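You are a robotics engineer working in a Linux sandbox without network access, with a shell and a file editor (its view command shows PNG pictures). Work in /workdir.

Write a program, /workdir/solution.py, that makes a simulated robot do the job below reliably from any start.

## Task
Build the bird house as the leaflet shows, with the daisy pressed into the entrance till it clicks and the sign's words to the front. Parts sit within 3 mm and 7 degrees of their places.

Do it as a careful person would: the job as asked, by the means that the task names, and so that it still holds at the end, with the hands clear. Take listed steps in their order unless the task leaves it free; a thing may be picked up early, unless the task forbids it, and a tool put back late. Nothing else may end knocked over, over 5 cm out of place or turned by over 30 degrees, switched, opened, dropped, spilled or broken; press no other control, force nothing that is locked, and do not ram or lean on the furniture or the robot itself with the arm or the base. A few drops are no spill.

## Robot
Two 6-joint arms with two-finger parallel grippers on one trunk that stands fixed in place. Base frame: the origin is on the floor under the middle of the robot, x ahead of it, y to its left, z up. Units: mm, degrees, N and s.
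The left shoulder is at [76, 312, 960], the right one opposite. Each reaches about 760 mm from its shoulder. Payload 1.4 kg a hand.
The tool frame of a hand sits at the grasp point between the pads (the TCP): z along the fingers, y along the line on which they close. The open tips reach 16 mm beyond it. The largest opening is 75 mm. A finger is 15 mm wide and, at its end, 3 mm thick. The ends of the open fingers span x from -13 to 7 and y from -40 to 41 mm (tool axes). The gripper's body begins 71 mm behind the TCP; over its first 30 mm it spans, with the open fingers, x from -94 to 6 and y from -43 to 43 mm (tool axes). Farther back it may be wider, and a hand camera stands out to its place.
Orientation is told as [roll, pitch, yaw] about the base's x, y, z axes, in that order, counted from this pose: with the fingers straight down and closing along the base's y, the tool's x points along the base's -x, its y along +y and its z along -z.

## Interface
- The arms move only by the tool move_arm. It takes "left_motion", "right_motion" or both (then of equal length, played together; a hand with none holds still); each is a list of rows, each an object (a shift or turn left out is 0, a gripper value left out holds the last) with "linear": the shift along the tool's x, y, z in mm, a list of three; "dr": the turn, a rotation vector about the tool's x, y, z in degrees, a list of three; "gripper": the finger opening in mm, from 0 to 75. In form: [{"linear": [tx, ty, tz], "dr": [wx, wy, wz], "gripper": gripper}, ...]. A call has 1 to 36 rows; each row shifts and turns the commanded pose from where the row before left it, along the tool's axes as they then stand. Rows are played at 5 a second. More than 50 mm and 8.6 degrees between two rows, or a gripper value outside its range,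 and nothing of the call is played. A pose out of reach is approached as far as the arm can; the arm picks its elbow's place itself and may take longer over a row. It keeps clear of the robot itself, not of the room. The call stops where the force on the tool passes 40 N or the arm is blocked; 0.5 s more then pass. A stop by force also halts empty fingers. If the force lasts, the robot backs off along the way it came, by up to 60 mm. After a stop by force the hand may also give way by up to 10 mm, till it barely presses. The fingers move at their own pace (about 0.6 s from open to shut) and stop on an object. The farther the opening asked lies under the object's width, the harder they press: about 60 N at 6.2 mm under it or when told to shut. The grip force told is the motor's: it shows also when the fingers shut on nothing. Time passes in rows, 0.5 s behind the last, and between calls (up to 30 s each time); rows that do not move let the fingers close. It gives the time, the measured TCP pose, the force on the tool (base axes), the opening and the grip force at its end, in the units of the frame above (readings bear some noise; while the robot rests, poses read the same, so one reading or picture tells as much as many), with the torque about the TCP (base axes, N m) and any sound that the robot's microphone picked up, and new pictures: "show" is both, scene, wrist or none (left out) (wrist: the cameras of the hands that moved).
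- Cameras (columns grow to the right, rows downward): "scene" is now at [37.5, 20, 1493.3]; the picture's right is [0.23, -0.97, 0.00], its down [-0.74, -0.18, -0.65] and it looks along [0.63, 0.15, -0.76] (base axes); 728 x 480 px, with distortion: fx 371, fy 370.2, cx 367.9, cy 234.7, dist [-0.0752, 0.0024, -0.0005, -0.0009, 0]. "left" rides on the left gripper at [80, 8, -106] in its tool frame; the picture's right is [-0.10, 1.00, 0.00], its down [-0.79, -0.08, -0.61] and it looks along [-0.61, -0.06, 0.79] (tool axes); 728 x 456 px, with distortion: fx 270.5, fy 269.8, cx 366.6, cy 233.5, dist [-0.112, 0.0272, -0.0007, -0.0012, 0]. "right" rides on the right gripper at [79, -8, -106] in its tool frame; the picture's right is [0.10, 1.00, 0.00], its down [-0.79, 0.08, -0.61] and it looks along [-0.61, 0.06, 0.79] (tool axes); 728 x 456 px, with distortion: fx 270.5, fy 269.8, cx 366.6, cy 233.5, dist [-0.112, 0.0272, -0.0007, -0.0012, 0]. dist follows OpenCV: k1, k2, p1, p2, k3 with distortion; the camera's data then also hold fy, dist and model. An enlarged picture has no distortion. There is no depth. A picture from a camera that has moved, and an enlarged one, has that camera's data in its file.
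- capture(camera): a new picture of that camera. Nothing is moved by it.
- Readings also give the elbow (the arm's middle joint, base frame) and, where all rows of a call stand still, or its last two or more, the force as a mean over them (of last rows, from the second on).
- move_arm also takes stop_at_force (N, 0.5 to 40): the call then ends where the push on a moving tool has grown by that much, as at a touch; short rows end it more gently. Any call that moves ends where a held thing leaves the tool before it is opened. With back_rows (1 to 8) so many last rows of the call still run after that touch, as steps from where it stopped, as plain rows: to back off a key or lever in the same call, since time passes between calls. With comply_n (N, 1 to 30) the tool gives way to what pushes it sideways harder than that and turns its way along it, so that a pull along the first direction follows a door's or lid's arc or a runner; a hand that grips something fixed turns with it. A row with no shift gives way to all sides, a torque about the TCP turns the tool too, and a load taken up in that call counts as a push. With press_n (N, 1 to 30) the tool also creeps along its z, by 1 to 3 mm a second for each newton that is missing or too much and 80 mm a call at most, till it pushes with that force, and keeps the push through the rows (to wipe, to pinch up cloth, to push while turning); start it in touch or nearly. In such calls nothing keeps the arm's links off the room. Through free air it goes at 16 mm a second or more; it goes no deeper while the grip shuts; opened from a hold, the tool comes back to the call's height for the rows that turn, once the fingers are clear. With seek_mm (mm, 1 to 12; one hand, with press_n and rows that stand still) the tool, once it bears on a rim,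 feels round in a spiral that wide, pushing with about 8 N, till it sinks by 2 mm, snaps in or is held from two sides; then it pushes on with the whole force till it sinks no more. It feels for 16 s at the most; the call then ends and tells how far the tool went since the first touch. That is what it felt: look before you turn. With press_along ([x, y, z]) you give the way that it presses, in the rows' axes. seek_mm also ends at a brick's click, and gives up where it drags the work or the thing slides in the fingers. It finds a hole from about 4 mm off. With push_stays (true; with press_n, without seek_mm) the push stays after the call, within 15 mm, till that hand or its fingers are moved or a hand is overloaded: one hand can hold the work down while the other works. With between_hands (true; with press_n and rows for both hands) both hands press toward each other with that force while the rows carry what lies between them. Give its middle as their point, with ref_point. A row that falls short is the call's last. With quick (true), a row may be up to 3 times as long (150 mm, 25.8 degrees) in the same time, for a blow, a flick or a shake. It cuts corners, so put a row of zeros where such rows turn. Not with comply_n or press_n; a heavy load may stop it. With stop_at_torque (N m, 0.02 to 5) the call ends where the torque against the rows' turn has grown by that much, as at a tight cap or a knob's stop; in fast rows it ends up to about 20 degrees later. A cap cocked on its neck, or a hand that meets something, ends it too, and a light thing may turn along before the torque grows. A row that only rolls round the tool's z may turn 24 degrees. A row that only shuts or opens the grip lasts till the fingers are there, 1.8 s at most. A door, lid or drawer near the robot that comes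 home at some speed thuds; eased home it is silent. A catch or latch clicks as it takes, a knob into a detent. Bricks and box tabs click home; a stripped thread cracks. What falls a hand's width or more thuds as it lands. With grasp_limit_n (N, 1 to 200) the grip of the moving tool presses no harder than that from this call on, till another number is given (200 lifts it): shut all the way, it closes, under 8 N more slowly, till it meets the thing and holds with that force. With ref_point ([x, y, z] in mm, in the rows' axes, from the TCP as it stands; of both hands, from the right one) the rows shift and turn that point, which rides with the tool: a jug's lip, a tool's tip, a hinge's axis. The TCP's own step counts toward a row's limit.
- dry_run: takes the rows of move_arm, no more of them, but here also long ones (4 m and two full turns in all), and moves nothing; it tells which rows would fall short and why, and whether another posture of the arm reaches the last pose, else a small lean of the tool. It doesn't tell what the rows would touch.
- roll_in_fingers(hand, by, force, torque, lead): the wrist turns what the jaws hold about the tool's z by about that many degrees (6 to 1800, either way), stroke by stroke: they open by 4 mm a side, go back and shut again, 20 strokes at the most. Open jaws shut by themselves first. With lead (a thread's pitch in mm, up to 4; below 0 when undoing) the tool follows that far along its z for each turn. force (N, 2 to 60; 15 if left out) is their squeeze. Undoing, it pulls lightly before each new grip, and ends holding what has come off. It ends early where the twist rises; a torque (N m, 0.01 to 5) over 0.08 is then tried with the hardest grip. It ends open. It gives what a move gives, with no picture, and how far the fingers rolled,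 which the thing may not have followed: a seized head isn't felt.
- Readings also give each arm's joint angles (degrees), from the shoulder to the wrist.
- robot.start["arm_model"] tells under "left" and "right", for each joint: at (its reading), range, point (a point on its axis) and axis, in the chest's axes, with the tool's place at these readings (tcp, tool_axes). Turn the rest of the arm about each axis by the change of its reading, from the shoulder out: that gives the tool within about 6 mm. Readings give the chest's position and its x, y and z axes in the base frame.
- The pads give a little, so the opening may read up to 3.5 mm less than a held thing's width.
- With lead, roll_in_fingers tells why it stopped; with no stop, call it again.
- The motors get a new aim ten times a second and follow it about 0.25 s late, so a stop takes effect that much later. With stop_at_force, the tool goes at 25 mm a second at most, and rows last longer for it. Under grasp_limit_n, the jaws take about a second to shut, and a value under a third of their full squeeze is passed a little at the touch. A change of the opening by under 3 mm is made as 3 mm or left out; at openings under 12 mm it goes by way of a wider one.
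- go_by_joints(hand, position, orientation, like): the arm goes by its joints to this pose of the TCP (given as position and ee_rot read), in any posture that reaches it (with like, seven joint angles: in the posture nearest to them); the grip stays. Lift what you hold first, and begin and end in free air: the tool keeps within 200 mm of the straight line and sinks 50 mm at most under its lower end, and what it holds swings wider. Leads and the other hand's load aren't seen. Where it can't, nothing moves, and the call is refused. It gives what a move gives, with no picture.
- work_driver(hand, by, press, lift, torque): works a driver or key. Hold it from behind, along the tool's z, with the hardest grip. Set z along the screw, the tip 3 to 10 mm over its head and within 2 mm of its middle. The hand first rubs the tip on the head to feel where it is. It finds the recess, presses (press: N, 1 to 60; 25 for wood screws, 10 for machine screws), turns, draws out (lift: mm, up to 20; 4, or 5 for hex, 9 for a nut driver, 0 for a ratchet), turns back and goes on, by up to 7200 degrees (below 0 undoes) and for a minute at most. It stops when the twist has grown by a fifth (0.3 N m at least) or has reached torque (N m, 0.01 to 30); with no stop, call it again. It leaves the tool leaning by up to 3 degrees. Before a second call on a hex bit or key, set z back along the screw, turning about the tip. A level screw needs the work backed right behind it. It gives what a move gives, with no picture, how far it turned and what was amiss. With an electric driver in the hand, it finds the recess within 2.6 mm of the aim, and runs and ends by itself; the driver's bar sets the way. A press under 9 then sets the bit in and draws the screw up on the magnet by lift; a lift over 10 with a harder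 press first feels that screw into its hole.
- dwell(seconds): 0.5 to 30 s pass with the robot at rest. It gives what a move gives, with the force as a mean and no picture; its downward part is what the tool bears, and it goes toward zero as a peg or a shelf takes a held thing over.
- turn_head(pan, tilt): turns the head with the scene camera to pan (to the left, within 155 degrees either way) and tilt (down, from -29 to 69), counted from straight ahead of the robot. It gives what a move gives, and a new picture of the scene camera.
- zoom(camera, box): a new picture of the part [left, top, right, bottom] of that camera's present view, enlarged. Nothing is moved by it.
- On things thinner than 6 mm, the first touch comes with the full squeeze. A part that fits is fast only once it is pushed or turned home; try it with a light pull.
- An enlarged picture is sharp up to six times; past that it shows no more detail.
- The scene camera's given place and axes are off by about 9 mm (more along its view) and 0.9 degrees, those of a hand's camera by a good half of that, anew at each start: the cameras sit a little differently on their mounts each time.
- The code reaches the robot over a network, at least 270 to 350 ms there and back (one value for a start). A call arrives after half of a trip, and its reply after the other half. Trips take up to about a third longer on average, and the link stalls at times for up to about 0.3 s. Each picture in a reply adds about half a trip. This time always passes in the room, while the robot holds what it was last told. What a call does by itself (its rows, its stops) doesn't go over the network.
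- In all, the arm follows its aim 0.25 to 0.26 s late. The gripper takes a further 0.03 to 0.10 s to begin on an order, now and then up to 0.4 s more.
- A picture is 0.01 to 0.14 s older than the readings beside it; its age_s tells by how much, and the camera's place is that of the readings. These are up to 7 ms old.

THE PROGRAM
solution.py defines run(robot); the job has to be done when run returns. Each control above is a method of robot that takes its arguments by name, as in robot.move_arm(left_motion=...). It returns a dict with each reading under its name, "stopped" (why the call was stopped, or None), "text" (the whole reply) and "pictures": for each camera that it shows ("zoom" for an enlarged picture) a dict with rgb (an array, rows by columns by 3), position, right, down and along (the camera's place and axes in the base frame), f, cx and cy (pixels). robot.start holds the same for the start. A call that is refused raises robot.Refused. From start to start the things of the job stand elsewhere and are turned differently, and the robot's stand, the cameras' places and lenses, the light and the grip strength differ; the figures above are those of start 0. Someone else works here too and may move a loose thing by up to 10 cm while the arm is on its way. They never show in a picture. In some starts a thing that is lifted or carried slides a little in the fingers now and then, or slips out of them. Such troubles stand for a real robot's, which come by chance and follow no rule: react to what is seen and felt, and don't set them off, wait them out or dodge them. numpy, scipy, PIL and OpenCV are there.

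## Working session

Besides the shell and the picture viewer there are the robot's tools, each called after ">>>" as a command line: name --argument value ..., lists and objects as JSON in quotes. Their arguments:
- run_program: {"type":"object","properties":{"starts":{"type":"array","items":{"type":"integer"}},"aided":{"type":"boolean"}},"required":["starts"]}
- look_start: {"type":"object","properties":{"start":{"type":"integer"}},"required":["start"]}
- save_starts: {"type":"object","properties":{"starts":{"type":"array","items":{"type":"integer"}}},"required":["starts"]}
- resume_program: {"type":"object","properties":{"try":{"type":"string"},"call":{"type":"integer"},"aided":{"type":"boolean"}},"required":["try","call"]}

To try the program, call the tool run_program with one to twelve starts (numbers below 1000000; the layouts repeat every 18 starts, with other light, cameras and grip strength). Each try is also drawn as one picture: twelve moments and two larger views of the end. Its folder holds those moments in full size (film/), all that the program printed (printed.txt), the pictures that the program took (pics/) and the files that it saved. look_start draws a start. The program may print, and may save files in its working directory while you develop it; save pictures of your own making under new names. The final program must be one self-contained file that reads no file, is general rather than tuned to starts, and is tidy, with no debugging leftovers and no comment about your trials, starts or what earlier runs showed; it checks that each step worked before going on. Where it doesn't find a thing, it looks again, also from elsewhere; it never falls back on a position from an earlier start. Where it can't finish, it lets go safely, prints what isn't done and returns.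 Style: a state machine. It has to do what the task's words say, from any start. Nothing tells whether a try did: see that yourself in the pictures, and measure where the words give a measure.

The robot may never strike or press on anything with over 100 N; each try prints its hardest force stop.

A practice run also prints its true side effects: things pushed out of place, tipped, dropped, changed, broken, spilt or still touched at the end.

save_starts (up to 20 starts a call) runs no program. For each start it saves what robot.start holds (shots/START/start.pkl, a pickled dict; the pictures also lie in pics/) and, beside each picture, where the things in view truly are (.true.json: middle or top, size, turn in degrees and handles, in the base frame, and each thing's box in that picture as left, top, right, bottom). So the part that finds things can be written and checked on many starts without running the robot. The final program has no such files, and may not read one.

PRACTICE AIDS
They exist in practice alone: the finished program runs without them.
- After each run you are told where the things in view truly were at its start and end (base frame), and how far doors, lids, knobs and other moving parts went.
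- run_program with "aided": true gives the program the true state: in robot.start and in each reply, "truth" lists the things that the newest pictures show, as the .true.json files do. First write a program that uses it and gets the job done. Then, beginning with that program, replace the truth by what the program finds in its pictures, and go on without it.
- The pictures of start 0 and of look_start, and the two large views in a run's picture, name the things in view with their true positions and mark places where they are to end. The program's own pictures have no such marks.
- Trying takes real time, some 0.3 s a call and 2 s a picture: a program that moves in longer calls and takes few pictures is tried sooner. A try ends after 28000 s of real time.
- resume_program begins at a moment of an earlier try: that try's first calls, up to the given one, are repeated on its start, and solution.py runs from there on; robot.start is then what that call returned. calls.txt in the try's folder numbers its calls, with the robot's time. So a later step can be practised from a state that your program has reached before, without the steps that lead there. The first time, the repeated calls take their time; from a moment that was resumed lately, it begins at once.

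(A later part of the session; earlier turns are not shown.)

```bash
cd /workdir && cat src/f_scene.py
```

```text
# ---------------------------------------------------------------- what stands where

MAP_STEP, MAP_LEVEL = 3.0, 753.0
MAP_CORNER = np.array([130.0, -720.0])
MAP = np.stack(np.meshgrid(np.arange(MAP_CORNER[0], 860, MAP_STEP), np.arange(MAP_CORNER[1], 720, MAP_STEP),
                           [MAP_LEVEL]), -1)[:, :, 0]
BASES = {"plate": PLATE, **BOARDS}
SURE = 0.47


def nearest_twin(kind, pose, wanted):
    return min((pose @ twin for twin in kind.twins), key=lambda twin: norm(rotvec(inv(twin) @ wanted)))


def seated(kind, slot, seat):
    middle = shift(kind.shape.middle)
    miss = offset(nearest_twin(kind, slot, seat) @ middle, seat @ middle)
    return norm(miss[:3]) < 2.7 and norm(miss[3:] * (1, 1, kind is not A_DAISY)) < 6.3


class Chart:
    """A view laid flat on the table, in which things are looked for by their colour and size."""

    def __init__(self, view):
        self.eye = view.pose[:3, 3]
        points = apply(inv(view.pose), MAP)
        pixels = view.pixels(points)
        self.shown = view.inside(pixels) & (points[..., 2] > 0.5 * norm(points))
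        self.tones = np.log(view.sample(view.soft(0.8), pixels)) @ TONES
        tones = self.tones[self.shown]
        self.table = np.median(tones[tones[:, 0] >= np.median(tones[:, 0])], 0)

    def likeness(self, colour):
        away = norm(self.tones[..., 1:] - self.table[1:] - colour) / (0.04 + 0.4 * norm(colour))
        return np.float32(np.exp(-away ** 2) * self.shown)

    def changes(self, other):
        return np.float32(np.clip(norm(cv2.GaussianBlur(self.tones - other.tones, (0, 0), 0.8)) / 0.05 - 1, 0, 1))

    def outlines(self, shape, pose):
        """The chart's polygons that a shape covers."""
        found = []
        for solid in shape.solids:
            rays = apply(pose, solid.edges()[:, 0]) - self.eye
            flat = self.eye[:2] + rays[:, :2] * ((MAP_LEVEL - self.eye[2]) / np.minimum(rays[:, 2:], -20))
            found.append(cv2.convexHull(np.float32((flat - MAP_CORNER) / MAP_STEP))[:, 0])
        return found

    def mask(self, things, size=MAP.shape[:2], corner=0):
        mask = np.zeros(size, np.float32)
        for shape, pose in things:
            for outline in self.outlines(shape, pose):
                cv2.fillConvexPoly(mask, np.int32((outline - corner) * 16), 1.0, shift=4)
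        return mask

    def likely(self, likeness, shape, poses, places=4):
        """Shifts each pose to where its shape covers most of the likeness. Gives the best ones, place by place."""
        found = []
        for pose in poses:
            points = np.concatenate(self.outlines(shape, pose))
            corner = np.floor(points.min(0)) - 5
            stamp = self.mask([(shape, pose)], np.int32(points.max(0) - corner + 6)[::-1], corner)
            rim = cv2.dilate(stamp, np.ones((7, 7))) - stamp
            scores = cv2.filter2D(likeness, -1, stamp / stamp.sum() - 0.7 * rim / rim.sum(), anchor=(0, 0),
                                  borderType=cv2.BORDER_CONSTANT)
            scale = MAP_STEP * (self.eye[2] - apply(pose, shape.middle)[2]) / (self.eye[2] - MAP_LEVEL)
            for _ in range(places):
                _, score, _, cell = cv2.minMaxLoc(scores)
                cv2.circle(scores, cell, 15, -1.0, -1)
                found.append((score, shift(*(cell - corner) * scale, 0) @ pose))
        groups = []
        for score, pose in sorted(found, key=lambda pair: -pair[0]):
            near = [g for g in groups if norm(apply(g[0], shape.middle) - apply(pose, shape.middle)) < 40]
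            if near:
                near[0].append(pose)
            elif score > 0.08 and len(groups) < places:
                groups.append([pose])
        return groups


class Part:
    """A part of the kit. Once built in, it has a step of the leaflet and a seat on the plate.

    A loose one has a pose, if that is known, and the shift out that frees it; last is where it was last seen.
    """

    def __init__(self, kind):
        self.kind, self.pose, self.step, self.seat = kind, None, None, None
        self.out, self.held, self.last = Z * RISE, False, None

    def lose(self, last):
        self.pose, self.step, self.out, self.held, self.last = None, None, Z * RISE, False, last


class Place:
    """Where a part can be put: a slot on a base, with the step of the leaflet that this does, if any."""

    def __init__(self, scene, base, slot, sink, step=None, guides=(), cost=0.0):
        self.base, self.slot, self.sink, self.step, self.guides, self.cost = base, slot, sink, step, guides, cost
        self.pose = scene.bases[base] @ slot
        self.out = self.pose[:3, 2] * (sink + HOVER) if sink else Z * RISE


class Scene:
    """The plate, the boards and the parts, as the head's camera shows them."""

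    def __init__(self, link):
        self.link, self.bases, self.parts = link, {}, [Part(step.kind) for step in STEPS]
        self.mounting, self.pans, self.view, self.chart = np.eye(4), [0, 18, -18], None, None

    @property
    def middle(self):
        return (self.bases["left"][:3, 3] + self.bases["right"][:3, 3]) / 2

    def built(self, step):
        return next((part for part in self.parts if part.step == step), None)

    def pose_of(self, part, plate=None):
        return part.pose if part.step is None else (self.bases["plate"] if plate is None else plate) @ part.seat

    def standing(self, *but):
        return [part for part in self.parts if part not in but and not part.held and self.pose_of(part) is not None]

    def cover(self, *but, plate=None):
        """What may hide things from a camera."""
        return ([(part.kind.shape, self.pose_of(part, plate)) for part in self.standing(*but)]
                + [(BASES[name], plate if name == "plate" and plate is not None else pose)
                   for name, pose in self.bases.items() if name not in but])

    def obstacles(self, *but):
        return (SURROUNDINGS + [(SCENERY, shift(*self.middle[:2], 0))]
                + [(BASES[name], pose) for name, pose in self.bases.items() if name not in but]
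                + [(part.kind.solid, self.pose_of(part)) for part in self.standing(*but)])

    def house(self, *but):
        """The built-in parts as one shape on the plate."""
        return Shape([solid.moved(part.seat) for part in self.standing(*but) if part.step is not None
                      for solid in part.kind.shape.solids])

    def under(self, point):
        """The name of the base that lies under a point, or None for the bare table."""
        return next((name for name, pose in self.bases.items()
                     if BASES[name].solids[0].holds(apply(inv(pose), [point])[:, :2])[0]), None)

    def ground(self, point):
        name = self.under(point)
        return TABLE_TOP if name is None else self.bases[name][2, 3]

    def close_view(self, shape, pose, margin=10):
        view = self.link.enlarge("scene", self.view, apply(inv(self.view.pose) @ pose, shape.points), margin)
        view.pose = self.view.pose
        return view

    def survey(self):
        """Brings all places up to date; the arms have to be out of the way."""
        first, before = not self.bases, self.chart
        self.view = View(self.link.call("turn_head", pan=self.pans[0], tilt=52)["pictures"]["scene"])
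        self.view.pose = self.view.pose @ self.mounting
        self.find_bases(Chart(self.view), 8.0 if first else 0.3)
        if first:
            self.level()
        self.chart = Chart(self.view)
        changes = None if before is None else self.chart.changes(before)
        for part in self.standing():
            if part.step is None and changes is not None:
                mask = self.chart.mask([(part.kind.solid, part.pose)])
                if (changes * mask).sum() > 0.1 * mask.sum():
                    self.confirm(part)
        self.find_in_holders()
        for part in self.missing():
            self.find_in_slot(part) or self.hunt(part, self.chart, changes, self.close_view)
        self.inspect(changes)

    def missing(self):
        return [part for part in self.parts if self.pose_of(part) is None and not part.held]

    def inspect(self, changes):
        """Makes sure that the built-in parts are in their seats; one that shows elsewhere is loose again."""
        built = [part for part in self.standing() if part.step is not None]
        view = built and self.close_view(self.house(), self.bases["plate"], 12)
        for part in built:
            pose, step = self.pose_of(part), part.step
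            seen = locate([view], part.kind.shape, pose, np.array(part.kind.wobble) * 2, None, self.cover(part), pose)
            if seen.support < 0.4 and seen.shown > 20:
                part.lose(pose)
                if not (self.find_in_slot(part) or self.hunt(part, self.chart, changes, self.close_view)):
                    part.step = step

    def find_bases(self, chart, height_spread):
        spread, bases = (8, 8, height_spread, height_spread / 6, height_spread / 6, 5), dict(self.bases)
        for name, shape in BASES.items():
            cover = [(part.kind.shape, self.pose_of(part)) for part in self.standing()] + [STAND]
            for guesses in self.base_guesses(chart, name, bases):
                view = self.close_view(shape, guesses[0], 20) if name == "plate" else self.view
                best = locate([view], shape, guesses, spread, across(view, guesses, 12, 1.5, 6, 1.5), cover)
                if best.support > SURE:
                    bases[name] = standing(*best.pose[:2, 3], guesses[0][2, 3], yaw_of(best.pose))
                    break
            else:
                self.pans.append(self.pans.pop(0))
                raise Trouble(f"the {name if name == 'plate' else name + ' board'} is not to be seen")
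        self.bases = bases

    @staticmethod
    def base_guesses(chart, name, bases):
        if name in bases:
            yield [bases[name]]
        if name == "plate":
            poses = [standing(450, 0, PLATE_TOP, yaw) for yaw in range(0, 180, 6)]
            for group in chart.likely(chart.likeness(LAWN), PLATE, poses, 2):
                yield [group[0], group[0] @ turn(Z * 180)]
        else:
            side = 1 if name == "left" else -1
            likeness = chart.likeness(BROWN) * np.float32(side * (MAP[..., 1] - bases["plate"][1, 3]) > 0)
            poses = [standing(450, 300 * side, BOARD_TOP, yaw) for yaw in range(-120, -59, 3)]
            for group in chart.likely(likeness, BOARD, poses, 2):
                yield group[:1]

    def level(self):
        """Corrects the camera's height and lean, so that the plate and the boards lie on the table."""
        names = list(self.bases)
        views = [self.close_view(BASES[name], self.bases[name]) for name in names]

        def tilted(v):
            return about(self.middle, nudge(np.r_[0, 0, v[:3], 0]))

        def moved(v, k):
            return self.bases[names[k]] @ standing(v[3 + 3 * k], v[4 + 3 * k], 0, v[5 + 3 * k])

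        items = [(view, BASES[name], lambda v, k=k: tilted(v) @ moved(v, k), [STAND])
                 for k, name in enumerate(names) for view in (self.view, views[k])]
        fit = Fit(items[::2], [10, 1, 1] + [10, 10, 2] * 3).refine((10, 7, 5, 3))
        fit.items = Fit(items, fit.spread).items
        fit.refine((5, 3, 2, 2))
        pose = inv(tilted(fit.value)) @ self.view.pose
        self.bases = {name: moved(fit.value, k) for k, name in enumerate(names)}
        self.mounting, self.view.pose = self.mounting @ inv(self.view.pose) @ pose, pose

    def sight(self, part, view, guesses, lean=0.5):
        return locate([view], part.kind.shape, guesses, (5, 5, lean + 0.5, lean, lean, 8),
                      across(view, guesses, 7, 1, 9, 3), self.cover(part))

    def confirm(self, part):
        seen = self.sight(part, self.close_view(part.kind.shape, part.pose), part.pose)
        if seen.support > SURE:
            part.pose = seen.pose
        else:
            part.lose(part.pose)

    def home(self):
        """Where the plate goes next: between the boards, and once it faces the robot, within easy reach."""
        near, far = (70, 80) if abs(wrap(yaw_of(self.bases["plate"]) + 90)) < 30 else (50, 40)
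        x, y, _ = self.middle
        return standing(np.clip(430, x - near, x + far), y, PLATE_TOP, -90)

    def open_steps(self):
        return [step for step in range(len(STEPS)) if self.built(step) is None]

    def slot(self, step):
        kind, slot, guides = STEPS[step]
        return Place(self, "plate", slot, kind.sink, step, guides)

    def holders(self, kind, *but):
        """The places in those of a kind's holders that hold no part."""
        places = [Place(self, side, shift(place), size[2] if kind.sink > 50 else kind.sink)
                  for side in BOARDS for other, place, size in HOLDERS[side] if other is kind]
        return [place for place in places if self.vacant(place, *but)]

    def vacant(self, place, *but):
        return all(norm((place.pose - self.pose_of(part))[:3, 3]) > 10 for part in self.standing(*but))

    def sockets(self, part, goal):
        """Where a part can be stood up on its way to its goal: holders, and the open slots of its kind."""
        kind = part.kind
        slots = [self.slot(step) for step in self.open_steps() if STEPS[step].kind is kind]
        slots = [slot for slot in slots if kind is A_BIRD or not slot.guides and slot.step != goal.step]
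        return [Place(self, place.base, place.slot @ turn(Z * yaw), place.sink, None, place.guides, 2)
                for place in self.holders(kind, part) + slots if self.vacant(place, part)
                for yaw in range(0, 360 // len(kind.twins), 45 if kind is A_BIRD else 180)]

    def rests(self, part):
        """Where a part can be laid down on the boards, well clear of everything."""
        kind, places = part.kind, []
        for side, rest, yaw in itertools.product(BOARDS, kind.rests, range(0, 360, 45)):
            if kind in (A_POST, A_BIRD) and rest[2, 2] > 0.9:
                continue
            slots = [standing(x, y, 0, yaw) @ rest for x in range(-105, 106, 35) for y in range(-105, 106, 35)]
            poses = self.bases[side] @ np.array(slots)
            balls = placed(kind.balls, poses)
            inside = (np.abs(placed(kind.balls, slots)[..., :2]) < (135, 145)).all((1, 2))
            balls[..., 2] = BOARD_TOP + 10
            gaps = Room([(shape, pose) for shape, pose in self.obstacles(part) if shape is not BOARDS[side]]
                        + [(hull(*BOARDS[side].solids[1:]), self.bases[side])]).gap(balls) * inside
            merit = np.minimum(gaps, 20) - 0.03 * norm(poses[:, :2, 3] - self.bases["plate"][:2, 3])
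            if gaps[merit.argmax()] > 8:
                places.append(Place(self, side, slots[merit.argmax()], 0, cost=4))
        return places

    def find_in_holders(self):
        guessed = []
        for part in self.missing():
            for place in self.holders(part.kind)[:1]:
                part.pose = place.pose
                guessed.append(part)
        for part in guessed:
            guesses = [part.pose @ turn(Z * yaw) for yaw in ((0, 90, 180, 270) if part.kind is A_BIRD else (0,))]
            best = self.sight(part, self.close_view(part.kind.shape, part.pose), guesses)
            part.pose = best.pose if best.support > SURE else None

    def find_in_slot(self, part):
        """Looks for a part in the open slot at which it was last seen. Tells whether it is there, seated or not."""
        kind = part.kind
        for place in map(self.slot, self.open_steps() if part.last is not None else ()):
            if STEPS[place.step].kind is kind and norm((place.pose - part.last)[:3, 3]) < 25:
                guesses = [place.pose @ nudge((0, 0, height, x, y, 0)) for height in {0, min(kind.sink, 11), kind.sink}
                           for x, y in grid((12, 12), (12, 12))]
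                view = self.close_view(kind.shape, place.pose, 14)
                seen = locate([view], kind.shape, place.pose, np.array(kind.wobble) * 2, None, self.cover(part))
                if seen.support < 0.6:
                    seen = self.sight(part, view, guesses, 6)
                if seen.support > SURE:
                    self.settle(part, place, inv(self.bases["plate"]) @ seen.pose)
                    return True
        return False

    def settle(self, part, place, seat):
        """Notes where a part stands on the base of a place: built in, if that is how it sits."""
        part.pose, part.out = self.bases[place.base] @ seat, place.out
        if place.step is not None and seated(part.kind, place.slot, seat):
            part.step, part.seat = place.step, seat

    def hunt(self, part, chart, changes, close_view):
        """Looks for a part everywhere, in all the ways in which it can lie. Tells whether it is found."""
        kind = part.kind
        side = "left" if any(holder[0] is kind for holder in HOLDERS["left"]) else "right"
        near = self.bases[side][:2, 3] if part.last is None else part.last[:2, 3]
        poses = [standing(*near, MAP_LEVEL, yaw) @ rest for rest in kind.rests
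                 for yaw in range(0, 360 // len(kind.twins) if abs(rest[2, 2]) > 0.9 else 360, 15)]
        free = 1 - chart.mask([(p.kind.solid, self.pose_of(p)) for p in self.standing()])
        free *= np.abs(MAP[..., 1] - self.middle[1]) < 580
        likeness = chart.likeness(kind.colour) * free
        for likeness in ([] if changes is None else [(likeness + 0.3 * free) * changes]) + [likeness]:
            for group in chart.likely(likeness, kind.patch, poses):
                middle = apply(group[0], kind.shape.middle)
                lift = self.ground(middle) - MAP_LEVEL
                raised = shift((chart.eye - middle) * lift / (chart.eye - middle)[2])
                view = close_view(kind.shape, raised @ group[0], 14)
                best = self.sight(part, view, raised @ np.array(group[:48]), 2)
                if best.support > SURE:
                    part.pose = best.pose
                    return True
        return False
```

```bash
cd /workdir && cat src/g_hand.py
```

```text
# ---------------------------------------------------------------- what a hand can do

# Where the attempts to enter a place aim, in shares of the slack.
ASIDES = np.array([(0, 0)] * 6 + [(0, 1), (0, -1), (1, 0), (-1, 0), (0, 0)] * 3)


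class Hand(Arm):
    """An arm at work.

    While it holds a part, hold is that part's pose in the tool's frame. While it works close to things, refuge is a
    pose in free air that it can go straight back to, and idle is the lag that it has when it touches nothing.
    """

    def __init__(self, link, name, scene):
        super().__init__(link, name)
        self.scene, self.other = scene, None
        self.part = self.hold = self.first_hold = self.width = self.held_gap = self.refuge = None
        self.idle = np.eye(4)
        self.parked = tool_pose((190, 520 * self.side, 1020), 55 * self.side)

    def present_grasp(self):
        return Grasp(inv(self.hold), self.width)

    def balls(self, opening=None):
        balls = hand_balls(max(self.gap, opening or 0))
        return np.concatenate([balls, placed(self.part.kind.balls, self.hold)[0]]) if self.part else balls

    def room(self, *but):
        other = self.other
        near = norm(other.pose[:3, 3] - other.parked[:3, 3]) > 60
        return Room(self.scene.obstacles(*but), arm_balls(other, other.joints, other.balls())[0] if near else None)

    def way_to(self, *goals, opening=None, margin=14.0):
        """Poses through free air to the first of the goals that the hand can reach; or None."""
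        room, balls = self.room(), self.balls(opening)
        return next(filter(None, (route(self, goal, room, balls, margin) for goal in goals)), None)

    def travel(self, *goals, opening=None):
        poses = self.way_to(*goals, opening=opening) or self.way_to(*goals, opening=opening, margin=7.0)
        if poses is None:
            raise Trouble(f"the {self.name} arm finds no clear way")
        self.fly(*poses, opening=opening)

    def fly(self, *poses, **options):
        self.refuge = None
        done = self.go(*poses, **options)
        if norm(self.lag[:3, 3]) > 7 or norm(rotvec(self.lag)) > 2:
            self.aim = self.read
        self.idle = self.lag
        self.check_grip()
        if not done:
            raise Trouble(f"the {self.name} arm was stopped on its way")

    def park(self):
        if norm(self.pose[:3, 3] - self.parked[:3, 3]) > 40:
            if self.scene.bases:
                self.travel(self.parked)
            else:
                self.fly(self.parked)

    def ease(self):
        """Takes all push off the hand."""
        self.play([between(self.aim, self.read @ self.idle, share) for share in (0.25, 0.5, 0.75, 1)])

    def back_off(self):
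        """Gets out into free air, with the part that the hand still holds."""
        if self.refuge is not None:
            self.ease()
            if not self.part and self.held_gap and self.gap < self.held_gap + 3:
                self.grip(min(75, self.gap + 10))
            self.fly(self.refuge, speed=8, lag=self.idle)
        if self.scene.bases and self.way_to(self.parked, margin=7.0) is None:
            self.fly(shift(0, 0, 50) @ self.pose, speed=10, stop_at_force=15)

    def view(self, points=None, margin=12):
        """A picture of the hand's camera, placed in the base frame and enlarged to hold the points."""
        pose = self.pose
        view = self.picture(None if points is None else apply(inv(pose), points), margin)
        view.pose = pose @ self.mount
        return view

    def in_view(self, *but, plate=None):
        """What may hide things from the hand's camera."""
        held = [(hand.part.kind.shape, hand.pose @ hand.hold) for hand in (self, self.other)
                if hand.part and hand.part not in but]
        return self.cover(self.pose) + self.other.cover(self.other.pose) + held + self.scene.cover(*but, plate=plate)

    def take_bearings(self):
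        """Learns the arm's errors from looks at the plate."""
        plate, good = self.scene.bases["plate"], 0
        away = plate[:3, 3] - self.shoulder
        for swing, tilt, height in ((0, 12, 185), (-35, 8, 160), (35, 18, 150), (0, 35, 170), (-15, 15, 200),
                                    (20, 25, 190)):
            yaw = np.degrees(np.arctan2(away[1], away[0])) + swing * self.side
            reach = apply(standing(*away, yaw), (-60 - 2 * tilt, 0, 0)) * (1, 1, 0)
            place = self.shoulder * (1, 1, 0) + unit(reach) * min(norm(reach), 420 + 2 * tilt)
            poses = self.way_to(*[tool_pose(place + Z * (PLATE_TOP + height + up), yaw, tilt) for up in (0, 40)],
                                margin=18 if good else 35)
            if poses is None:
                continue
            self.fly(*poses)
            if not good and not self.calibrate():
                continue
            doubt = 0.4 if good else 1.0
            view = self.view(apply(plate, PLATE.points), 45 * doubt)
            seen = locate([view], PLATE, plate, np.array((20, 20, 12, 4, 4, 5)) * doubt,
                          across(view, plate, *np.array((42, 2, 8, 2)) * doubt), self.in_view("plate"))
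            if seen.support > 0.6:
                self.learn(plate @ inv(seen.pose) @ self.pose)
                good += 1
                if good == 3:
                    return
        if not good:
            raise Trouble(f"the {self.name} hand's camera does not find the plate")

    # ------------------------------------------------------------ seeing things from close by

    def sight_base(self, views, name, pose, cover=()):
        """The pose of a board or the plate, from its own edges or else from what is built on it; or None."""
        spread, span = (5, 5, 3, 0.7, 0.7, 2), across(views[0], pose, 12, 1, 4, 1)
        seen = locate(views, BASES[name], pose, spread, span,
                      [*cover, *self.in_view(name, plate=pose if name == "plate" else None)])
        built = [part for part in self.scene.standing() if part.step is not None]
        if name == "plate" and built and (seen.support < 0.7 or seen.shown < 25):
            seen = locate(views, self.scene.house(), pose, spread, span, [*cover, *self.in_view(*built, plate=pose)])
        return seen.pose if seen.support > 0.45 else None

    def find(self, part, pose):
        """The pose of a standing or lying part, or None; what it rests on helps to tell its height."""
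        shape, name = part.kind.shape, self.scene.under(apply(pose, part.kind.shape.middle))
        views = [self.view(apply(pose, shape.points), 30), self.view()]
        spread, base = (4, 4, 4, 1.2, 1.2, 3), name and self.sight_base(views[::-1], name, self.scene.bases[name])
        if base is not None:
            pose, spread = base @ inv(self.scene.bases[name]) @ pose, (4, 4, 1.2, 1, 1, 3)
        seen = locate(views[:1], shape, pose, spread, across(views[0], pose, 12, 0.7, 6, 2),
                      self.in_view(part, plate=base if name == "plate" else None))
        return seen.pose if seen.support > SURE else None

    def sight_held(self, views):
        """Finds where the part sits in the fingers: near where it was taken, unless it has clearly slid."""
        kind, hand, cover = self.part.kind, self.pose, self.in_view(self.part)
        before, lean = self.first_hold, 4 if kind.rolls else 0.8
        seen = locate(views, kind.shape, hand @ before, (1.5, 0.7, 1.5, lean, lean, lean),
                      ((1.5, 0.5), (1, 0.5), (1.5, 0.5), None, None, None), cover, hand)
        if seen.support < 0.75:
            guesses = [hand @ nudge((x, 0, z, 0, tilt, 0)) @ before @ turn(Z * roll)
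                       for x in (-10, 0, 10) for z in (-10, 0, 10, 20, 30)[:3 if kind.rolls else 5]
                       for tilt in (-24, -12, 0, 12, 24) for roll in ((-16, -8, 0, 8, 16) if kind.rolls else (0,))]
            slid = locate(views, kind.shape, guesses, (5, 0.7, 5, lean, 6, lean),
                          ((5, 1), None, (5, 1), None, (6, 1.5), None), cover, hand)
            if slid.support > seen.support + 0.06:
                seen, self.first_hold = slid, inv(hand) @ slid.pose
        if seen.support < SURE:
            raise Trouble(f"the {kind.name} is not to be seen in the fingers")
        self.hold = inv(hand) @ seen.pose
        change = offset(inv(before), inv(self.first_hold))
        if norm(change[:3]) > 7 or norm(change[3:]) > (18 if kind.rolls else 7):
            raise Trouble(f"the {kind.name} has slid in the fingers")

    def sight_place(self, plan, base):
        """Looks at the held part and at its place. Gives the base's pose and the part's goal, as seen from here."""
        kind, scene, place = self.part.kind, self.scene, plan.goal
        mouths = np.r_[apply(self.pose @ self.hold, kind.mouth),
                       apply(base @ place.slot @ shift(0, 0, place.sink), kind.mouth)]
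        views = [self.view(), self.view((mouths[:, None] + 22 * np.r_[np.eye(3), -np.eye(3)]).reshape(-1, 3))]
        self.sight_held(views)
        base = self.sight_base(views, place.base, base)
        if base is None:
            raise Trouble("the plate or board is not where it was")
        strays = []
        for guide in map(scene.built, place.guides):
            pose = base @ guide.seat
            seen = locate(views, guide.kind.shape, pose, guide.kind.wobble, None, self.in_view(guide, plate=base), pose)
            if seen.support > 0.5:
                guide.seat = inv(base) @ seen.pose
            slot = STEPS[guide.step].slot
            strays.append(nearest_twin(guide.kind, guide.seat, slot) @ inv(slot))
        goal = place.slot
        if len(strays) == 1:
            goal = strays[0] @ goal
        elif strays:
            ends = apply(goal @ shift(0, 0, place.sink), kind.mouth)
            a, b = (apply(stray, end) for stray, end in zip(strays, ends))
            swing = np.degrees(np.cross(unit(ends[1] - ends[0]), unit(b - a))[2])
            goal = shift((a + b) / 2 - ends.mean(0)) @ about(ends.mean(0), turn(Z * swing)) @ goal
        return base, nearest_twin(kind, base @ goal, plan.place.part)

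    def sight_seat(self, part, plan):
        """Looks how a part that has been let go sits. Gives its pose on its base; or None."""
        place, kind = plan.goal, part.kind
        known = self.scene.bases[place.base]
        views = [self.view(), self.view(apply(plan.place.part, kind.shape.points))]
        base = self.sight_base(views, place.base, known, [(kind.shape, plan.place.part)])
        base = known if base is None else base
        pose = base @ inv(known) @ plan.place.part
        seen = locate(views, kind.shape, pose, np.array(kind.wobble) * 2,
                      ((2, 0.5), (2, 0.5), (12, 1), None, None, (9, 3) if kind.rolls else None),
                      self.in_view(part, plate=base if place.base == "plate" else None), pose)
        return inv(base) @ seen.pose if seen.support > SURE else None

    def step_back(self):
        """Moves to where the hand's camera has another view of what is before it."""
        self.travel(*[shift(back) @ self.pose for back in backs(self.pose, 35)[::-1]])

    def look_around(self):
        """Looks for the missing parts from above."""
        for reach, heading in ((300, 0), (420, -30), (460, -55), (440, 0)):
            heading *= self.side
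            place = apply(standing(*self.shoulder[:2], 0, heading), (reach, 0, 1030))
            if self.scene.missing() and (poses := self.way_to(tool_pose(place, heading, 15))):
                self.fly(*poses)
                chart = Chart(self.view())
                for part in self.scene.missing():
                    self.scene.hunt(part, chart, None, lambda shape, pose, _: self.view(apply(pose, shape.points), 30))

    # ------------------------------------------------------------ taking and letting go

    def grasp(self, part, grasp, way):
        """Shuts the fingers on a part."""
        self.travel(shift(way.back) @ way.part @ grasp.hand, opening=opening_for(grasp, PICK_PLAY))
        pose = self.find(part, way.part)
        if pose is None:
            self.step_back()
            pose = self.find(part, way.part)
            if pose is None:
                if part.step is None:
                    part.lose(part.pose)
                raise Trouble(f"the {part.kind.name} is not where it was")
            self.travel(shift(way.back) @ pose @ grasp.hand)
        hand = pose @ grasp.hand
        self.refuge = shift(way.back) @ hand
        self.go(*[shift(way.back * share) @ hand for share in (0.7, 0.35)], speed=12)
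        self.go(hand, speed=8, lag=between(np.eye(4), self.lag, 0.7))
        self.settle(hand)
        self.idle = self.lag
        self.grip(0)
        self.hold = self.first_hold = nudge(offset(self.pose, hand) * (1, 0, 1, 0, 1, 0)) @ inv(grasp.hand)
        self.width, self.held_gap = grasp.width, self.gap
        if abs(self.gap - grasp.width + 1.6) > 3.2 or self.gap < 1.5:
            raise Trouble(f"the fingers missed the {part.kind.name}")

    def take(self, part, plan):
        self.grasp(part, plan.grasp, plan.pick)
        self.part, part.held, hand = part, True, self.pose
        self.fly(shift(part.out / 2) @ hand, shift(part.out) @ hand, speed=9, lag=self.lag)

    def check_grip(self):
        if self.part and self.gap < max(1.0, self.held_gap - 8):
            part, self.part = self.part, None
            part.lose(self.pose)
            raise Trouble(f"the {part.kind.name} has slipped from the fingers")

    def put_down(self):
        """Lowers the held part onto the nearest bare piece of board or table and lets it go there."""
        kind, hand, room = self.part.kind, self.pose, self.room()
        lowest = apply(hand @ self.hold, kind.solid.points)[:, 2].min()
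        spots = sorted(grid((300, 30), (300, 30), None), key=norm)
        goals = [shift(spot + Z * (self.scene.ground(hand[:3, 3] + spot) + 9 - lowest)) @ hand for spot in spots]
        self.travel(*itertools.compress(goals, room.gap(placed(self.balls(75), goals)) > 8))
        self.go(shift(0, 0, -12) @ self.pose, speed=5, lag=self.idle)
        self.let_go(self.present_grasp(), Way(0, self.pose @ self.hold, Z * 60))

    def let_go(self, grasp, way):
        """Opens the fingers and draws them away from the part."""
        self.grip(opening_for(grasp, PLACE_PLAY))
        if self.part:
            self.part.lose(way.part)
            self.part = None
        hand = self.pose
        self.fly(*[shift(way.back * share) @ hand for share in (0.3, 0.6, 1)], speed=10, lag=self.idle)

    # ------------------------------------------------------------ putting parts in

    def carry(self, plan):
        """Brings the held part before its place. Gives the base's pose as the hand's camera shows it."""
        place, out = plan.goal, plan.goal.out
        self.travel(*[shift(out + unit(out) * more) @ plan.place.part @ inv(self.hold) for more in (27, 12, 0)])
        known = self.scene.bases[place.base]
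        base, _ = self.sight_place(plan, known)
        if place.base == "plate" and (np.abs(offset(known, base)) < (5, 5, 5, 2, 2, 2)).all():
            before = self.pose
            self.learn(known @ inv(base) @ before)
            base = self.pose @ inv(before) @ base
        self.refuge = self.pose
        return base

    def height(self, goal):
        """How far the held part is from its goal, along the way in."""
        return (inv(goal) @ self.pose @ self.hold)[2, 3]

    def lead(self, goal, *heights):
        """Takes the aim, row by row, to where the held part has these heights."""
        hands = [goal @ shift(0, 0, height) @ inv(self.hold) for height in heights]
        self.play([read @ self.idle for read in self.reads_for(hands)])
        self.check_grip()

    def hover(self, goal, height):
        """Brings the held part to a height over its goal, always from above, so that the arm lags alike."""
        now, hand = self.height(goal), self.pose
        rise = [shift(goal[:3, 2] * (height + 12 - now)) @ hand] if now < height + 8 else []
        self.go(*rise, goal @ shift(0, 0, height + 10) @ inv(self.hold), speed=9, lag=self.idle)
        self.lead(goal, *[height + up for up in (6, 3, 1, 0)])
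        self.idle, self.refuge = self.lag, shift(goal[:3, 2] * 18) @ self.pose

    def enter(self, plan, base):
        """Tries till the held part has entered its place. Gives its goal."""
        kind, sink, touch = self.part.kind, plan.goal.sink, None
        goal = nearest_twin(kind, base @ plan.goal.slot, plan.place.part)
        for attempt, aside in enumerate(ASIDES):
            self.hover(goal, sink + (10 if attempt == 0 else 3.5))
            base, goal = self.sight_place(plan, base)
            if touch is not None:
                goal = goal @ shift(0, 0, (inv(goal) @ touch @ self.hold)[2, 3] - sink)
            miss = np.abs(apply(inv(goal) @ self.pose @ self.hold, kind.mouth) - kind.mouth)[:, :2]
            if (miss > kind.slack + 1.3).any() or not 0.5 < self.height(goal) - sink < 7:
                continue
            aim = goal @ shift(*aside * kind.slack, sink)
            for heights in ((1.5, 0.2, -1.2, -2.6), (-4, -5.5)):
                self.lead(aim, *heights)
                if self.height(aim) > 1.6 + 0.85 * heights[-1]:
                    touch = self.pose if abs(self.height(aim)) < 3.5 else None
                    break
            else:
                return goal
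        raise Trouble(f"the {kind.name} does not go in")

    def push_home(self, goal):
        """Lowers a part that has entered its place, presses it down and takes the push off it again."""
        axis, entered, start, force = goal[:3, 2], self.pose, self.height(goal), 0
        while force < 12 and (height := self.height(goal)) > -6:
            stride = np.clip(height + 1, 3, 6 if height > start - 4 else 12)
            self.go(*[shift(axis * (height - start - stride * share)) @ entered for share in (0.5, 1)], speed=6,
                    lag=self.idle @ self.strain(-axis * force))
            self.check_grip()
            if height - self.height(goal) < min(stride / 2, 2):
                if self.height(goal) < 5 and force:
                    break
                force += 4
        self.go(shift(axis * 2) @ self.pose, speed=6, lag=self.idle)
        if abs(self.height(goal)) > 5.5:
            raise Trouble(f"the {self.part.kind.name} sticks on its way in")

    def press_home(self, goal):
        """Presses the held part till it clicks, while the other hand holds the work down and against the push."""
        axis, helper = goal[:3, 2], self.other
        home, rest = self.reads_for([goal @ shift(0, 0, 1) @ inv(self.hold)])[0] @ self.idle, helper.aim

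        def press(force, weight=14):
            aims = {self: home @ self.strain(-axis * force), helper: rest @ helper.strain(axis * 0.7 * force - Z * weight)}
            rows = {f"{hand.name}_motion": hand.motion([between(hand.aim, aim, k / 4) for k in (1, 2, 3, 4, 4, 4)])
                    for hand, aim in aims.items()}
            reply = self.link.call("move_arm", **rows)
            for hand, aim in aims.items():
                hand.aim = aim if reply["stopped"] is None else hand.read
            return reply

        clicked = False
        for force in range(0, 37, 3):
            reply = press(force)
            clicked = re.search(r"heard:.*(snap|click)", reply["text"])
            if clicked or reply["stopped"] or self.height(goal) < -12:
                break
        for share in (0.7, 0.35, 0):
            if not reply["stopped"]:
                reply = press(force * share, 14 if share else 8)
        helper.ease()
        if not clicked:
            raise Trouble(f"the {self.part.kind.name} does not click")

    def lay_down(self, plan, base):
        """Lowers the held part onto a flat top."""
        for height in (12, -1.5):
            goal = nearest_twin(self.part.kind, base @ plan.goal.slot, plan.place.part)
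            self.go(shift(0, 0, height) @ goal @ inv(self.hold), speed=6, lag=self.idle)
            if height > 0:
                self.idle = self.lag
                base, _ = self.sight_place(plan, base)
        self.ease()

    # ------------------------------------------------------------ moving the plate

    def stroke(self, handle, goal):
        """How the hand gets the plate farthest toward a goal by a built-in part: cost, grasp, way and plate poses."""
        scene, plate = self.scene, self.scene.bases["plate"]
        slide, swing = goal[:3, 3] - plate[:3, 3], wrap(yaw_of(goal) - yaw_of(plate))
        path = [shift(slide * share) @ plate for share in np.linspace(0, 1, 2 + int(norm(slide) / 15))]
        path += [path[-1] @ turn(Z * swing * share) for share in np.linspace(0, 1, 2 + int(abs(swing) / 6))[1:]]
        usable, best = usable_grasps(self, handle.kind)[:8], None
        fixed = self.room("plate", *[part for part in scene.parts if part.step is not None])
        for twin in handle.kind.twins:
            found = ways(self, handle.kind, usable, scene.pose_of(handle), Z * 5, self.room(handle), PICK_PLAY, [twin])
            for grasp, way in found.items():
                hands = np.array(path) @ inv(plate) @ way.part @ grasp.hand
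                joints, slack = self.solve(np.r_[hands, shift(backs(hands[0])[1]) @ hands])
                fine = (slack > 7) & (fixed.gap(arm_balls(self, joints, hand_balls(40))) > 8)
                length = np.argmin(np.r_[fine.reshape(2, -1).all(0), False])
                cost = grasp.cost + way.cost - length
                if length > 1 and (best is None or cost < best[0]):
                    best = cost, grasp, way, path[:length]
        return best

    def shove(self, handle, grasp, way, path):
        """Takes the plate along a path by a built-in part."""
        self.grasp(handle, grasp, way)
        grip, self.refuge = inv(path[0]) @ self.pose, None
        self.go(*[shift(0, 0, -2) @ plate @ grip for plate in path[1:]], speed=10, lag=self.idle, stop_at_force=20)
        for last in (False, True):
            guess = self.pose @ inv(grip)
            view = self.view()
            seen = locate([view], PLATE, guess, (6, 6, 2, 1, 1, 6), across(view, guess, 14, 1, 14, 1.5),
                          self.in_view("plate", plate=guess))
            if seen.support < SURE:
                self.ease()
                break
            plate = self.scene.bases["plate"] = standing(*seen.pose[:2, 3], PLATE_TOP, yaw_of(seen.pose))
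            further = path[-1] @ inv(plate) @ self.pose
            if last or (np.abs(offset(plate, path[-1])) < (4, 4, 9, 9, 9, 2.5)).all() or self.solve([further])[1][0] < 2:
                upright = seen.pose @ inv(path[0]) @ way.part @ grasp.hand
                self.go(upright, speed=6, lag=self.idle)
                self.settle(upright, 1.5)
                self.idle = self.lag
                break
            self.go(further, speed=6, lag=self.lag)
        self.let_go(grasp, way._replace(back=backs(self.pose)[1]))
```

```bash
cd /workdir && cat mk.sh sp.sh dry.sh; for f in dev/dv.py dev/show.py dev/probe.py dev/spy.py dev/t14.py dev/ins.py; do echo "=== $f"; cat $f; done
```

```text
#!/bin/bash
# dev build: [-r run call] [experiment files]   (-r embeds the job's state at that call, for resume_program)
cd /workdir; : > /tmp/resume.py
if [ "$1" = -r ]; then python - $2 $3 > /tmp/resume.py <<'P'
import sys,pickle,base64
S=pickle.load(open(f'runs/{sys.argv[1]}/states.pkl','rb'))[0];k=[k for k in S if k[0]==int(sys.argv[2])][0]
print(f'CALL0={k[0]}\nRESUME=({k[1]!r},{base64.b64encode(S[k])!r})');print(k,file=sys.stderr)
P
shift 3; fi
cat src/*.py dev/probe.py /tmp/resume.py "$@" dev/spy.py > solution.py; python -m py_compile solution.py
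#!/bin/bash
# sp.sh run from to : short spy log
awk -v a=${2:-0} -v b=${3:-99999} '$1!="#"{n=$1} n>=a && n<=b' runs/$1/spy.txt | grep -v -E "^[0-9]+ (capture|zoom)" | sed 's/stopped=None {}//; s/move_arm//; s/_motion//; s/ g=[0-9.]*//; s/[{}'"'"']//g; s/, / /g; s/  */ /g' | cut -c1-${4:-200}
cd /workdir; export OMP_NUM_THREADS=1
a=();b=();n=0;for i in "$@"; do if ((n++%2)); then a+=($i); else b+=($i); fi; done
python dev/dry.py ${a[@]} > /tmp/a0 2>&1 & python dev/dry.py ${b[@]} > /tmp/a1 2>&1; wait; cat /tmp/a0 /tmp/a1
=== dev/dv.py
import sys,glob,json,pickle,time
for f in sorted(glob.glob('/workdir/src/*.py')):
    exec(compile(open(f).read(),f,'exec'))
np.set_printoptions(precision=2,suppress=True,linewidth=170)
def load(p):
    p=p[:-4] if p.endswith('.png') else p
    d=json.load(open(p+'.json'));d['rgb']=cv2.imread(p+'.png')[...,::-1].copy();return View(d)
def draw(view,things,cover=(),s=1,im=None,color=(0,0,255)):
    if im is None: im=cv2.resize(view.rgb[...,::-1],None,fx=s,fy=s,interpolation=cv2.INTER_CUBIC)
    for sh,T in things:
        o=Outline(view,sh,T,cover)
        for p in o.pixels:
            q=(p+.5)*s-.5
            cv2.circle(im,(int(q[0]*16),int(q[1]*16)),10,color,-1,cv2.LINE_AA,4)
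    return im
def sheet(ims,cols=2,name='v',size=None):
    size=size or ims[0].shape[1::-1]
    ims=[cv2.resize(i,size,interpolation=cv2.INTER_AREA) for i in ims]
    ims+=[np.zeros_like(ims[0])]*(-len(ims)%cols)
    cv2.imwrite(f'/workdir/dev/{name}.png',np.vstack([np.hstack(ims[i:i+cols]) for i in range(0,len(ims),cols)]))
def start(i): return pickle.load(open(f'/workdir/shots/{i}/start.pkl','rb'))
def truth(i):
    out={}
    for cam in ('scene','left','right'):
        for th in json.load(open(f'/workdir/shots/{i}/pics/000_{cam}.true.json'))['things']:
            if th['centre'] not in [t['centre'] for t in out.get(th['name'],[])]: out.setdefault(th['name'],[]).append(th)
    return out
def asview(d):
    v=View.__new__(View);v.__dict__.update(d);return v
=== dev/show.py
# usage: show.py run call [call...] : pictures used in the fits logged at these calls, with fitted outlines
exec(open('/workdir/dev/dv.py').read())
SH={k.name:k.shape for k in (A_POST,A_WALL,A_GABLE,AN_ENTRANCE,A_DAISY,A_SIGN,A_FENCE,A_ROOF,A_BIRD)};SH.update(BASES)
def pic(run,n):
    fs=sorted(glob.glob(f'/workdir/runs/{run}/pics/*.png'),key=lambda p:int(p.split('/')[-1].split('_')[0]));fs=[f for f in fs if '/000_' not in f]
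    ns=[int(l.split()[0]) for l in open(f'/workdir/runs/{run}/spy.txt') if l.split()[1] in ('capture','zoom','turn_head')]
    return load(fs[len(fs)-len(ns)+ns.index(n)])
def show(run,calls,overlay=True,s=1):
    L=pickle.load(open(f'/workdir/runs/{run}/log.pkl','rb'));ims=[]
    for c in calls:
        es=[e for e in L if any(n==c for n,_ in e[2])]
        v=pic(run,c)
        im=cv2.resize(v.rgb[...,::-1],None,fx=s,fy=s,interpolation=cv2.INTER_CUBIC)
        if es and overlay:
            v.pose=[p for n,p in es[0][2] if n==c][0]
            things=[(SH[e[1]],e[4]) for e in es if e[1] in SH]
            for k,t in enumerate(things): draw(v,[t],[o for o in things if o[0] is not t[0]],s,im,[(0,0,255),(255,0,0),(0,255,255),(255,0,255)][k%4])
        cv2.putText(im,str(c),(5,20),0,.7,(255,255,255),2);ims.append(im)
    return ims
if __name__=='__main__':
    a=sys.argv[1:];raw='raw' in a;a=[x for x in a if x!='raw']
    ims=show(a[0],[int(x) for x in a[1:]],not raw);sheet(ims,2 if len(ims)>1 else 1,size=(728,456))
=== dev/probe.py


import pickle, base64, io, os, zlib
KN={'corner post':A_POST,'side wall':A_WALL,'plain gable':A_GABLE,'entrance gable':AN_ENTRANCE,'daisy ring':A_DAISY,'garden sign':A_SIGN,'picket fence':A_FENCE,'pitched roof':A_ROOF,'wooden bird':A_BIRD}
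NAMES={id(k.shape):k.name for k in KN.values()};NAMES.update({id(v):k for k,v in BASES.items()})
_locate=locate
_vis=open('vision.txt','w')
def locate(views,shape,pose,spread,span=None,cover=(),axes=None):
    s=_locate(views,shape,pose,spread,span,cover,axes);pose=min(np.reshape(pose,(-1,4,4)),key=lambda p:norm(offset(p,s.pose)))
    _vis.write(f"{SPY._n} {NAMES.get(id(shape),'house')} sup={s.support:.2f} n={s.shown:.0f} d={offset(pose,s.pose)} at={s.pose[:3,3].round(1)} yaw={yaw_of(s.pose):.1f} up={s.pose[2,2]:.2f}\n");_vis.flush()
    LOG.append((SPY._n,NAMES.get(id(shape),'house'),[(getattr(v,'call',None),v.pose) for v in views],pose,s.pose,s.support,axes))
    return s
_vinit=View.__init__
def _vi(self,picture): _vinit(self,picture);self.call=SPY._n
View.__init__=_vi
def note(*a): SPY._f.write('# '+' '.join(map(str,a))+'\n');SPY._f.flush()
_play=Arm.play
PLAYS=[]
def _p(s,*a,**k):
    r=_play(s,*a,**k);PLAYS.append((SPY._n,s.name,s.aim,s.read,s.joints,s.force,np.array(s.reading('ft_torque'))));return r
Arm.play=_p
def report(sc):
    print('bases',{k:(v[:2,3].round(1).tolist(),round(float(yaw_of(v)),1)) for k,v in sc.bases.items()})
    for p in sc.parts:
        T=sc.pose_of(p)
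        print('  ',p.kind.name,p.step,None if T is None else (apply(T,p.kind.shape.middle).round(1),round(float(yaw_of(T)),1),round(float(np.degrees(np.arccos(min(1,T[2,2])))),1)))

class _Pk(pickle.Pickler):
    def persistent_id(s,o):
        if isinstance(o,Kind): return 'K'+o.name
        if isinstance(o,Link): return 'L'
        if isinstance(o,type) and globals().get(o.__name__) is o: return 'T'+o.__name__
        if isinstance(o,np.ndarray) and o.size>20000: return 'N'
class _Un(pickle.Unpickler):
    def persistent_load(s,i):
        return {'K':lambda:[k for k in KN.values() if k.name==i[1:]][0],'L':lambda:s.link,'T':lambda:globals()[i[1:]],'N':lambda:None}[i[0]]()
def save_state(job,name):
    b=io.BytesIO();_Pk(b).dump(job);STATES[SPY._n,name]=zlib.compress(b.getvalue())
STATES={};RESUME=None
def resumed(robot):
    name,blob=RESUME;u=_Un(io.BytesIO(zlib.decompress(base64.b64decode(blob))));u.link=Link(robot);job=u.load();job.scene.chart=None
    if 'left_position' not in u.link.latest: u.link.call('dwell',seconds=0.5)
    return job,getattr(job,name)
def _wrap(name):
    f=getattr(Job,name)
    def g(s):
        note(name,s.part and s.part.kind.name,s.plan and s.plan.goal.step);save_state(s,name);return f(s)
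    g.__name__=name;setattr(Job,name,g)
for _n,_f in list(vars(Job).items()):
    if callable(_f) and _f.__code__.co_argcount==1 and _n!='run': _wrap(_n)
_sp=Hand.sight_place
def _sight_place(s,plan,base):
    b,g=_sp(s,plan,base);P=s.pose@s.hold;k=s.part.kind
    note('  mouth',(apply(inv(g)@P,k.mouth)-k.mouth-(0,0,plan.goal.sink)).round(1).tolist(),'rot',rotvec(inv(g)@P).round(1),'lag',offset(s.read,s.aim).round(1)[:3]);return b,g
Hand.sight_place=_sight_place
_ld=Hand.lead
def _lead(s,goal,*c):
    _ld(s,goal,*c)
    if c[-1]<0: note('  lead',round(c[-1],1),'->',offset(goal,s.pose@s.hold).round(1))
Hand.lead=_lead
_ph=Hand.push_home
def _push(s,goal,*a):
    try: _ph(s,goal,*a)
    finally: note('  push_home',offset(goal,s.pose@s.hold).round(1))
Hand.push_home=_push
_ss=Hand.sight_seat
def _seat(s,part,plan):
    r=_ss(s,part,plan);note('  seat',r is not None and (seated(part.kind,plan.goal.slot,r),offset(nearest_twin(part.kind,plan.goal.slot,r),r).round(1)));return r
Hand.sight_seat=_seat
_print=print
def print(*a,**k):
    _print(*a,**k)
    if a and str(a[0]).startswith('Setback'): note(*a);_print('   at call',SPY._n)
def run(robot):
    if RESUME: job,state=resumed(robot);job.run(state)
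    else: job=Job(robot);job.run(job.survey)
=== dev/spy.py


import pickle, time, sys, traceback
np.set_printoptions(precision=2,suppress=True,linewidth=170)
LOG=[]
class Spy:
    def __init__(s,robot):
        s._r=robot;s.start=robot.start;s.Refused=robot.Refused;s._n=globals().get('CALL0',0);s._f=open('spy.txt','w');s.truth=robot.start.get('truth');s._t=0
    def __getattr__(s,name):
        def f(**k):
            r=getattr(s._r,name)(**k);s._n+=1
            if r.get('truth'): s.truth=r['truth']
            h='left' if 'left_motion' in k or k.get('camera')=='left' or k.get('hand')=='left' else 'right'
            extra=[l for l in r['text'].split('\n') if not l.startswith(('time_s','left','right','chest','head pan'))]
            line=f"{s._n} {name} "+str({a:(len(b) if 'motion' in a else b) for a,b in k.items()})
            if 'left_position' in r:
                s._t=r['time_s']
                line+=f" t={r['time_s']} p={r[h+'_position']} r={r[h+'_ee_rot']} f={r[h+'_force']} gap={r[h+'_finger_gap']} g={r[h+'_grip_force']}"
                odd=[a for a in r if not a.startswith(('time_s','left','right','chest','head pan','text','pictures','truth','stopped'))]
                line+=f" stopped={r['stopped']} "+str({a:r[a] for a in odd})+' | '.join(extra)[:300]
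            s._f.write(line+'\n');s._f.flush()
            return r
        return f
_run=run
def run(robot):
    global SPY
    SPY=Spy(robot)
    try: _run(SPY)
    except Exception: traceback.print_exc(file=sys.stdout)
    pickle.dump(LOG,open('log.pkl','wb'));pickle.dump((STATES,PLAYS),open('states.pkl','wb'))
    print('cpu',time.process_time(),'calls',SPY._n,'t',SPY._t)
=== dev/t14.py
exec(open('/workdir/dev/show.py').read().split("if __"+"name")[0])
def get(run,calls,name):
    L=pickle.load(open(f'runs/{run}/log.pkl','rb'));out=[]
    for c in calls:
        e=[e for e in L if e[1]==name and e[2][0][0]==c][0];v=pic(run,c);v.pose=e[2][0][1];out.append([v,e[4],[]])
    return out
def bird(bw,bh,bz,hd,hx,hz,ht,kx,kz,k0,k1,kt,tx,tz,ta,tw,tt,cw,ch,pw,pl,ex,ez):
    tail=apply(standing(tx,tz,0,ta),[(0,-tw/2,0),(0,tw/2,0),(-20,tw/2,0),(-20,-tw/2,0)])[:,:2]
    return Shape([Prism(oval(pw-2,pw-2,corners=16),-pl,1.5-pl),Prism(oval(pw,pw,corners=16),1.5-pl,0),Prism(oval(cw,cw,corners=16),0,ch),slab(oval(bw,bh,0,bz),14),slab(oval(hd,hd,hx,hz),ht),slab([(17.5,k0),(kx,kz),(17.5,k1)],kt),slab(tail,tt)],on_faces(oval(2.2,2.2,ex,ez,8),ht),1.2,True)
par=dict(bw=30.3,bh=21,bz=14,hd=14,hx=12,hz=27,ht=12,kx=25.5,kz=26.4,k0=25,k1=29.2,kt=4,tx=-9.3,tz=16.4,ta=-36,tw=8.6,tt=6,cw=12,ch=3.6,pw=6,pl=11,ex=14,ez=29)
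vs=get('021_start0',(63,65),'bird')+get('022_start0',(59,68,70,72),'bird')
for e in vs[:3]: e[2]=[(Shape([block(18,18,-12,0)]),None)]
H=inv([g for g in A_BIRD.grasps if g.tilt==0 and g.width==14][0].hand)
for e in vs[3:]: e[2]=[(Shape([s.moved(shift(0,sd*6.5,0)) for s in FINGERS[sd].solids],(),50),'h') for sd in(-1,1)]
hold=inv(vs[3][0].pose@inv(frame()))
L=pickle.load(open('runs/022_start0/states.pkl','rb'))[1]
def cov(e,T): return [(s,T if w is None else T@HAND) for s,w in e[2]]
g=[g for g in A_BIRD.grasps if g.tilt==0 and g.width==14];HAND=min((x.hand for x in g),key=lambda h:norm(offset(vs[3][1]@h@shift(80,-8,-106),vs[3][0].pose)[:3]))
sh=bird(**par)
for e in vs:
    s=locate([e[0]],sh,e[1],(5,5,5,3,3,3),across(e[0],e[1],14,.5,6,2),cov(e,e[1]));e[1]=s.pose
    s=locate([e[0]],sh,e[1],(5,5,5,3,3,3),across(e[0],e[1],3,.3,4,2),cov(e,e[1]));e[1]=s.pose;print(s.support)
def sc(par):
    sh=bird(**par);r=[locate([e[0]],sh,e[1],(1,1,1,1,1,1),None,cov(e,e[1])) for e in vs];return sum(x.support for x in r),r
best,r=sc(par);print(best)
for st in (.4,.2):
    for k in par:
        if k in('pl','pw') and st>.5: continue
        for d in (-st,st):
            while True:
                q=dict(par);q[k]=round(q[k]+d*(3 if k=='ta' else 1),2)
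                b,rr=sc(q)
                if b>best+.008:
                    best,par,r=b,q,rr
                    for e,x in zip(vs,r): e[1]=x.pose
                else: break
    print(best,par,[round(x.support,2) for x in r],flush=True)
ims=[]
for e in vs:
    v=e[0];v.rgb=np.uint8(255*(v.rgb/255)**.6);im=draw(v,[(bird(**par),e[1])],cov(e,e[1]),s=1.5);c=(v.project(apply(e[1],[BIRD.middle]))[0]*1.5).astype(int).clip(250,(842,434))
    ims.append(im[c[1]-250:c[1]+250,c[0]-250:c[0]+250])
sheet(ims,3)
=== dev/ins.py
# per insertion: attempts, final height, seat
import sys,re
for run in sys.argv[1:]:
    print('==',run);n=0;cur=None
    for l in open(f'runs/{run}/spy.txt'):
        if not l.startswith('#'): n=int(l.split()[0]);continue
        t=l[1:].split()
        if t[0]=='insert':
            if cur: print(cur)
            cur=f'{n} '+' '.join(t[1:])+':'
        elif cur is None: continue
        elif t[0]=='mouth': cur+=' m'
        elif t[0]=='lead':
            v=[float(x) for x in re.findall(r'-?\d+\.\d*',l)];cur+=f'({v[1]:.1f},{v[2]:.1f},{v[3]:.1f})' if v[0]>-3 else f'>{v[3]:.1f}'
        elif t[0]=='felt': cur+=' F'+t[1]
        elif t[0]=='push_home': cur+=' H'+re.findall(r'-?\d+\.\d*',l)[2]
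        elif t[0]=='seat': cur+=' S'+re.sub(r'np.|array|\s+',' ',l[8:]).replace('  ',' ')
        elif t[0]=='Setback:': cur+=' !!'+' '.join(t[1:])+f'@{n}'
    print(cur)
```

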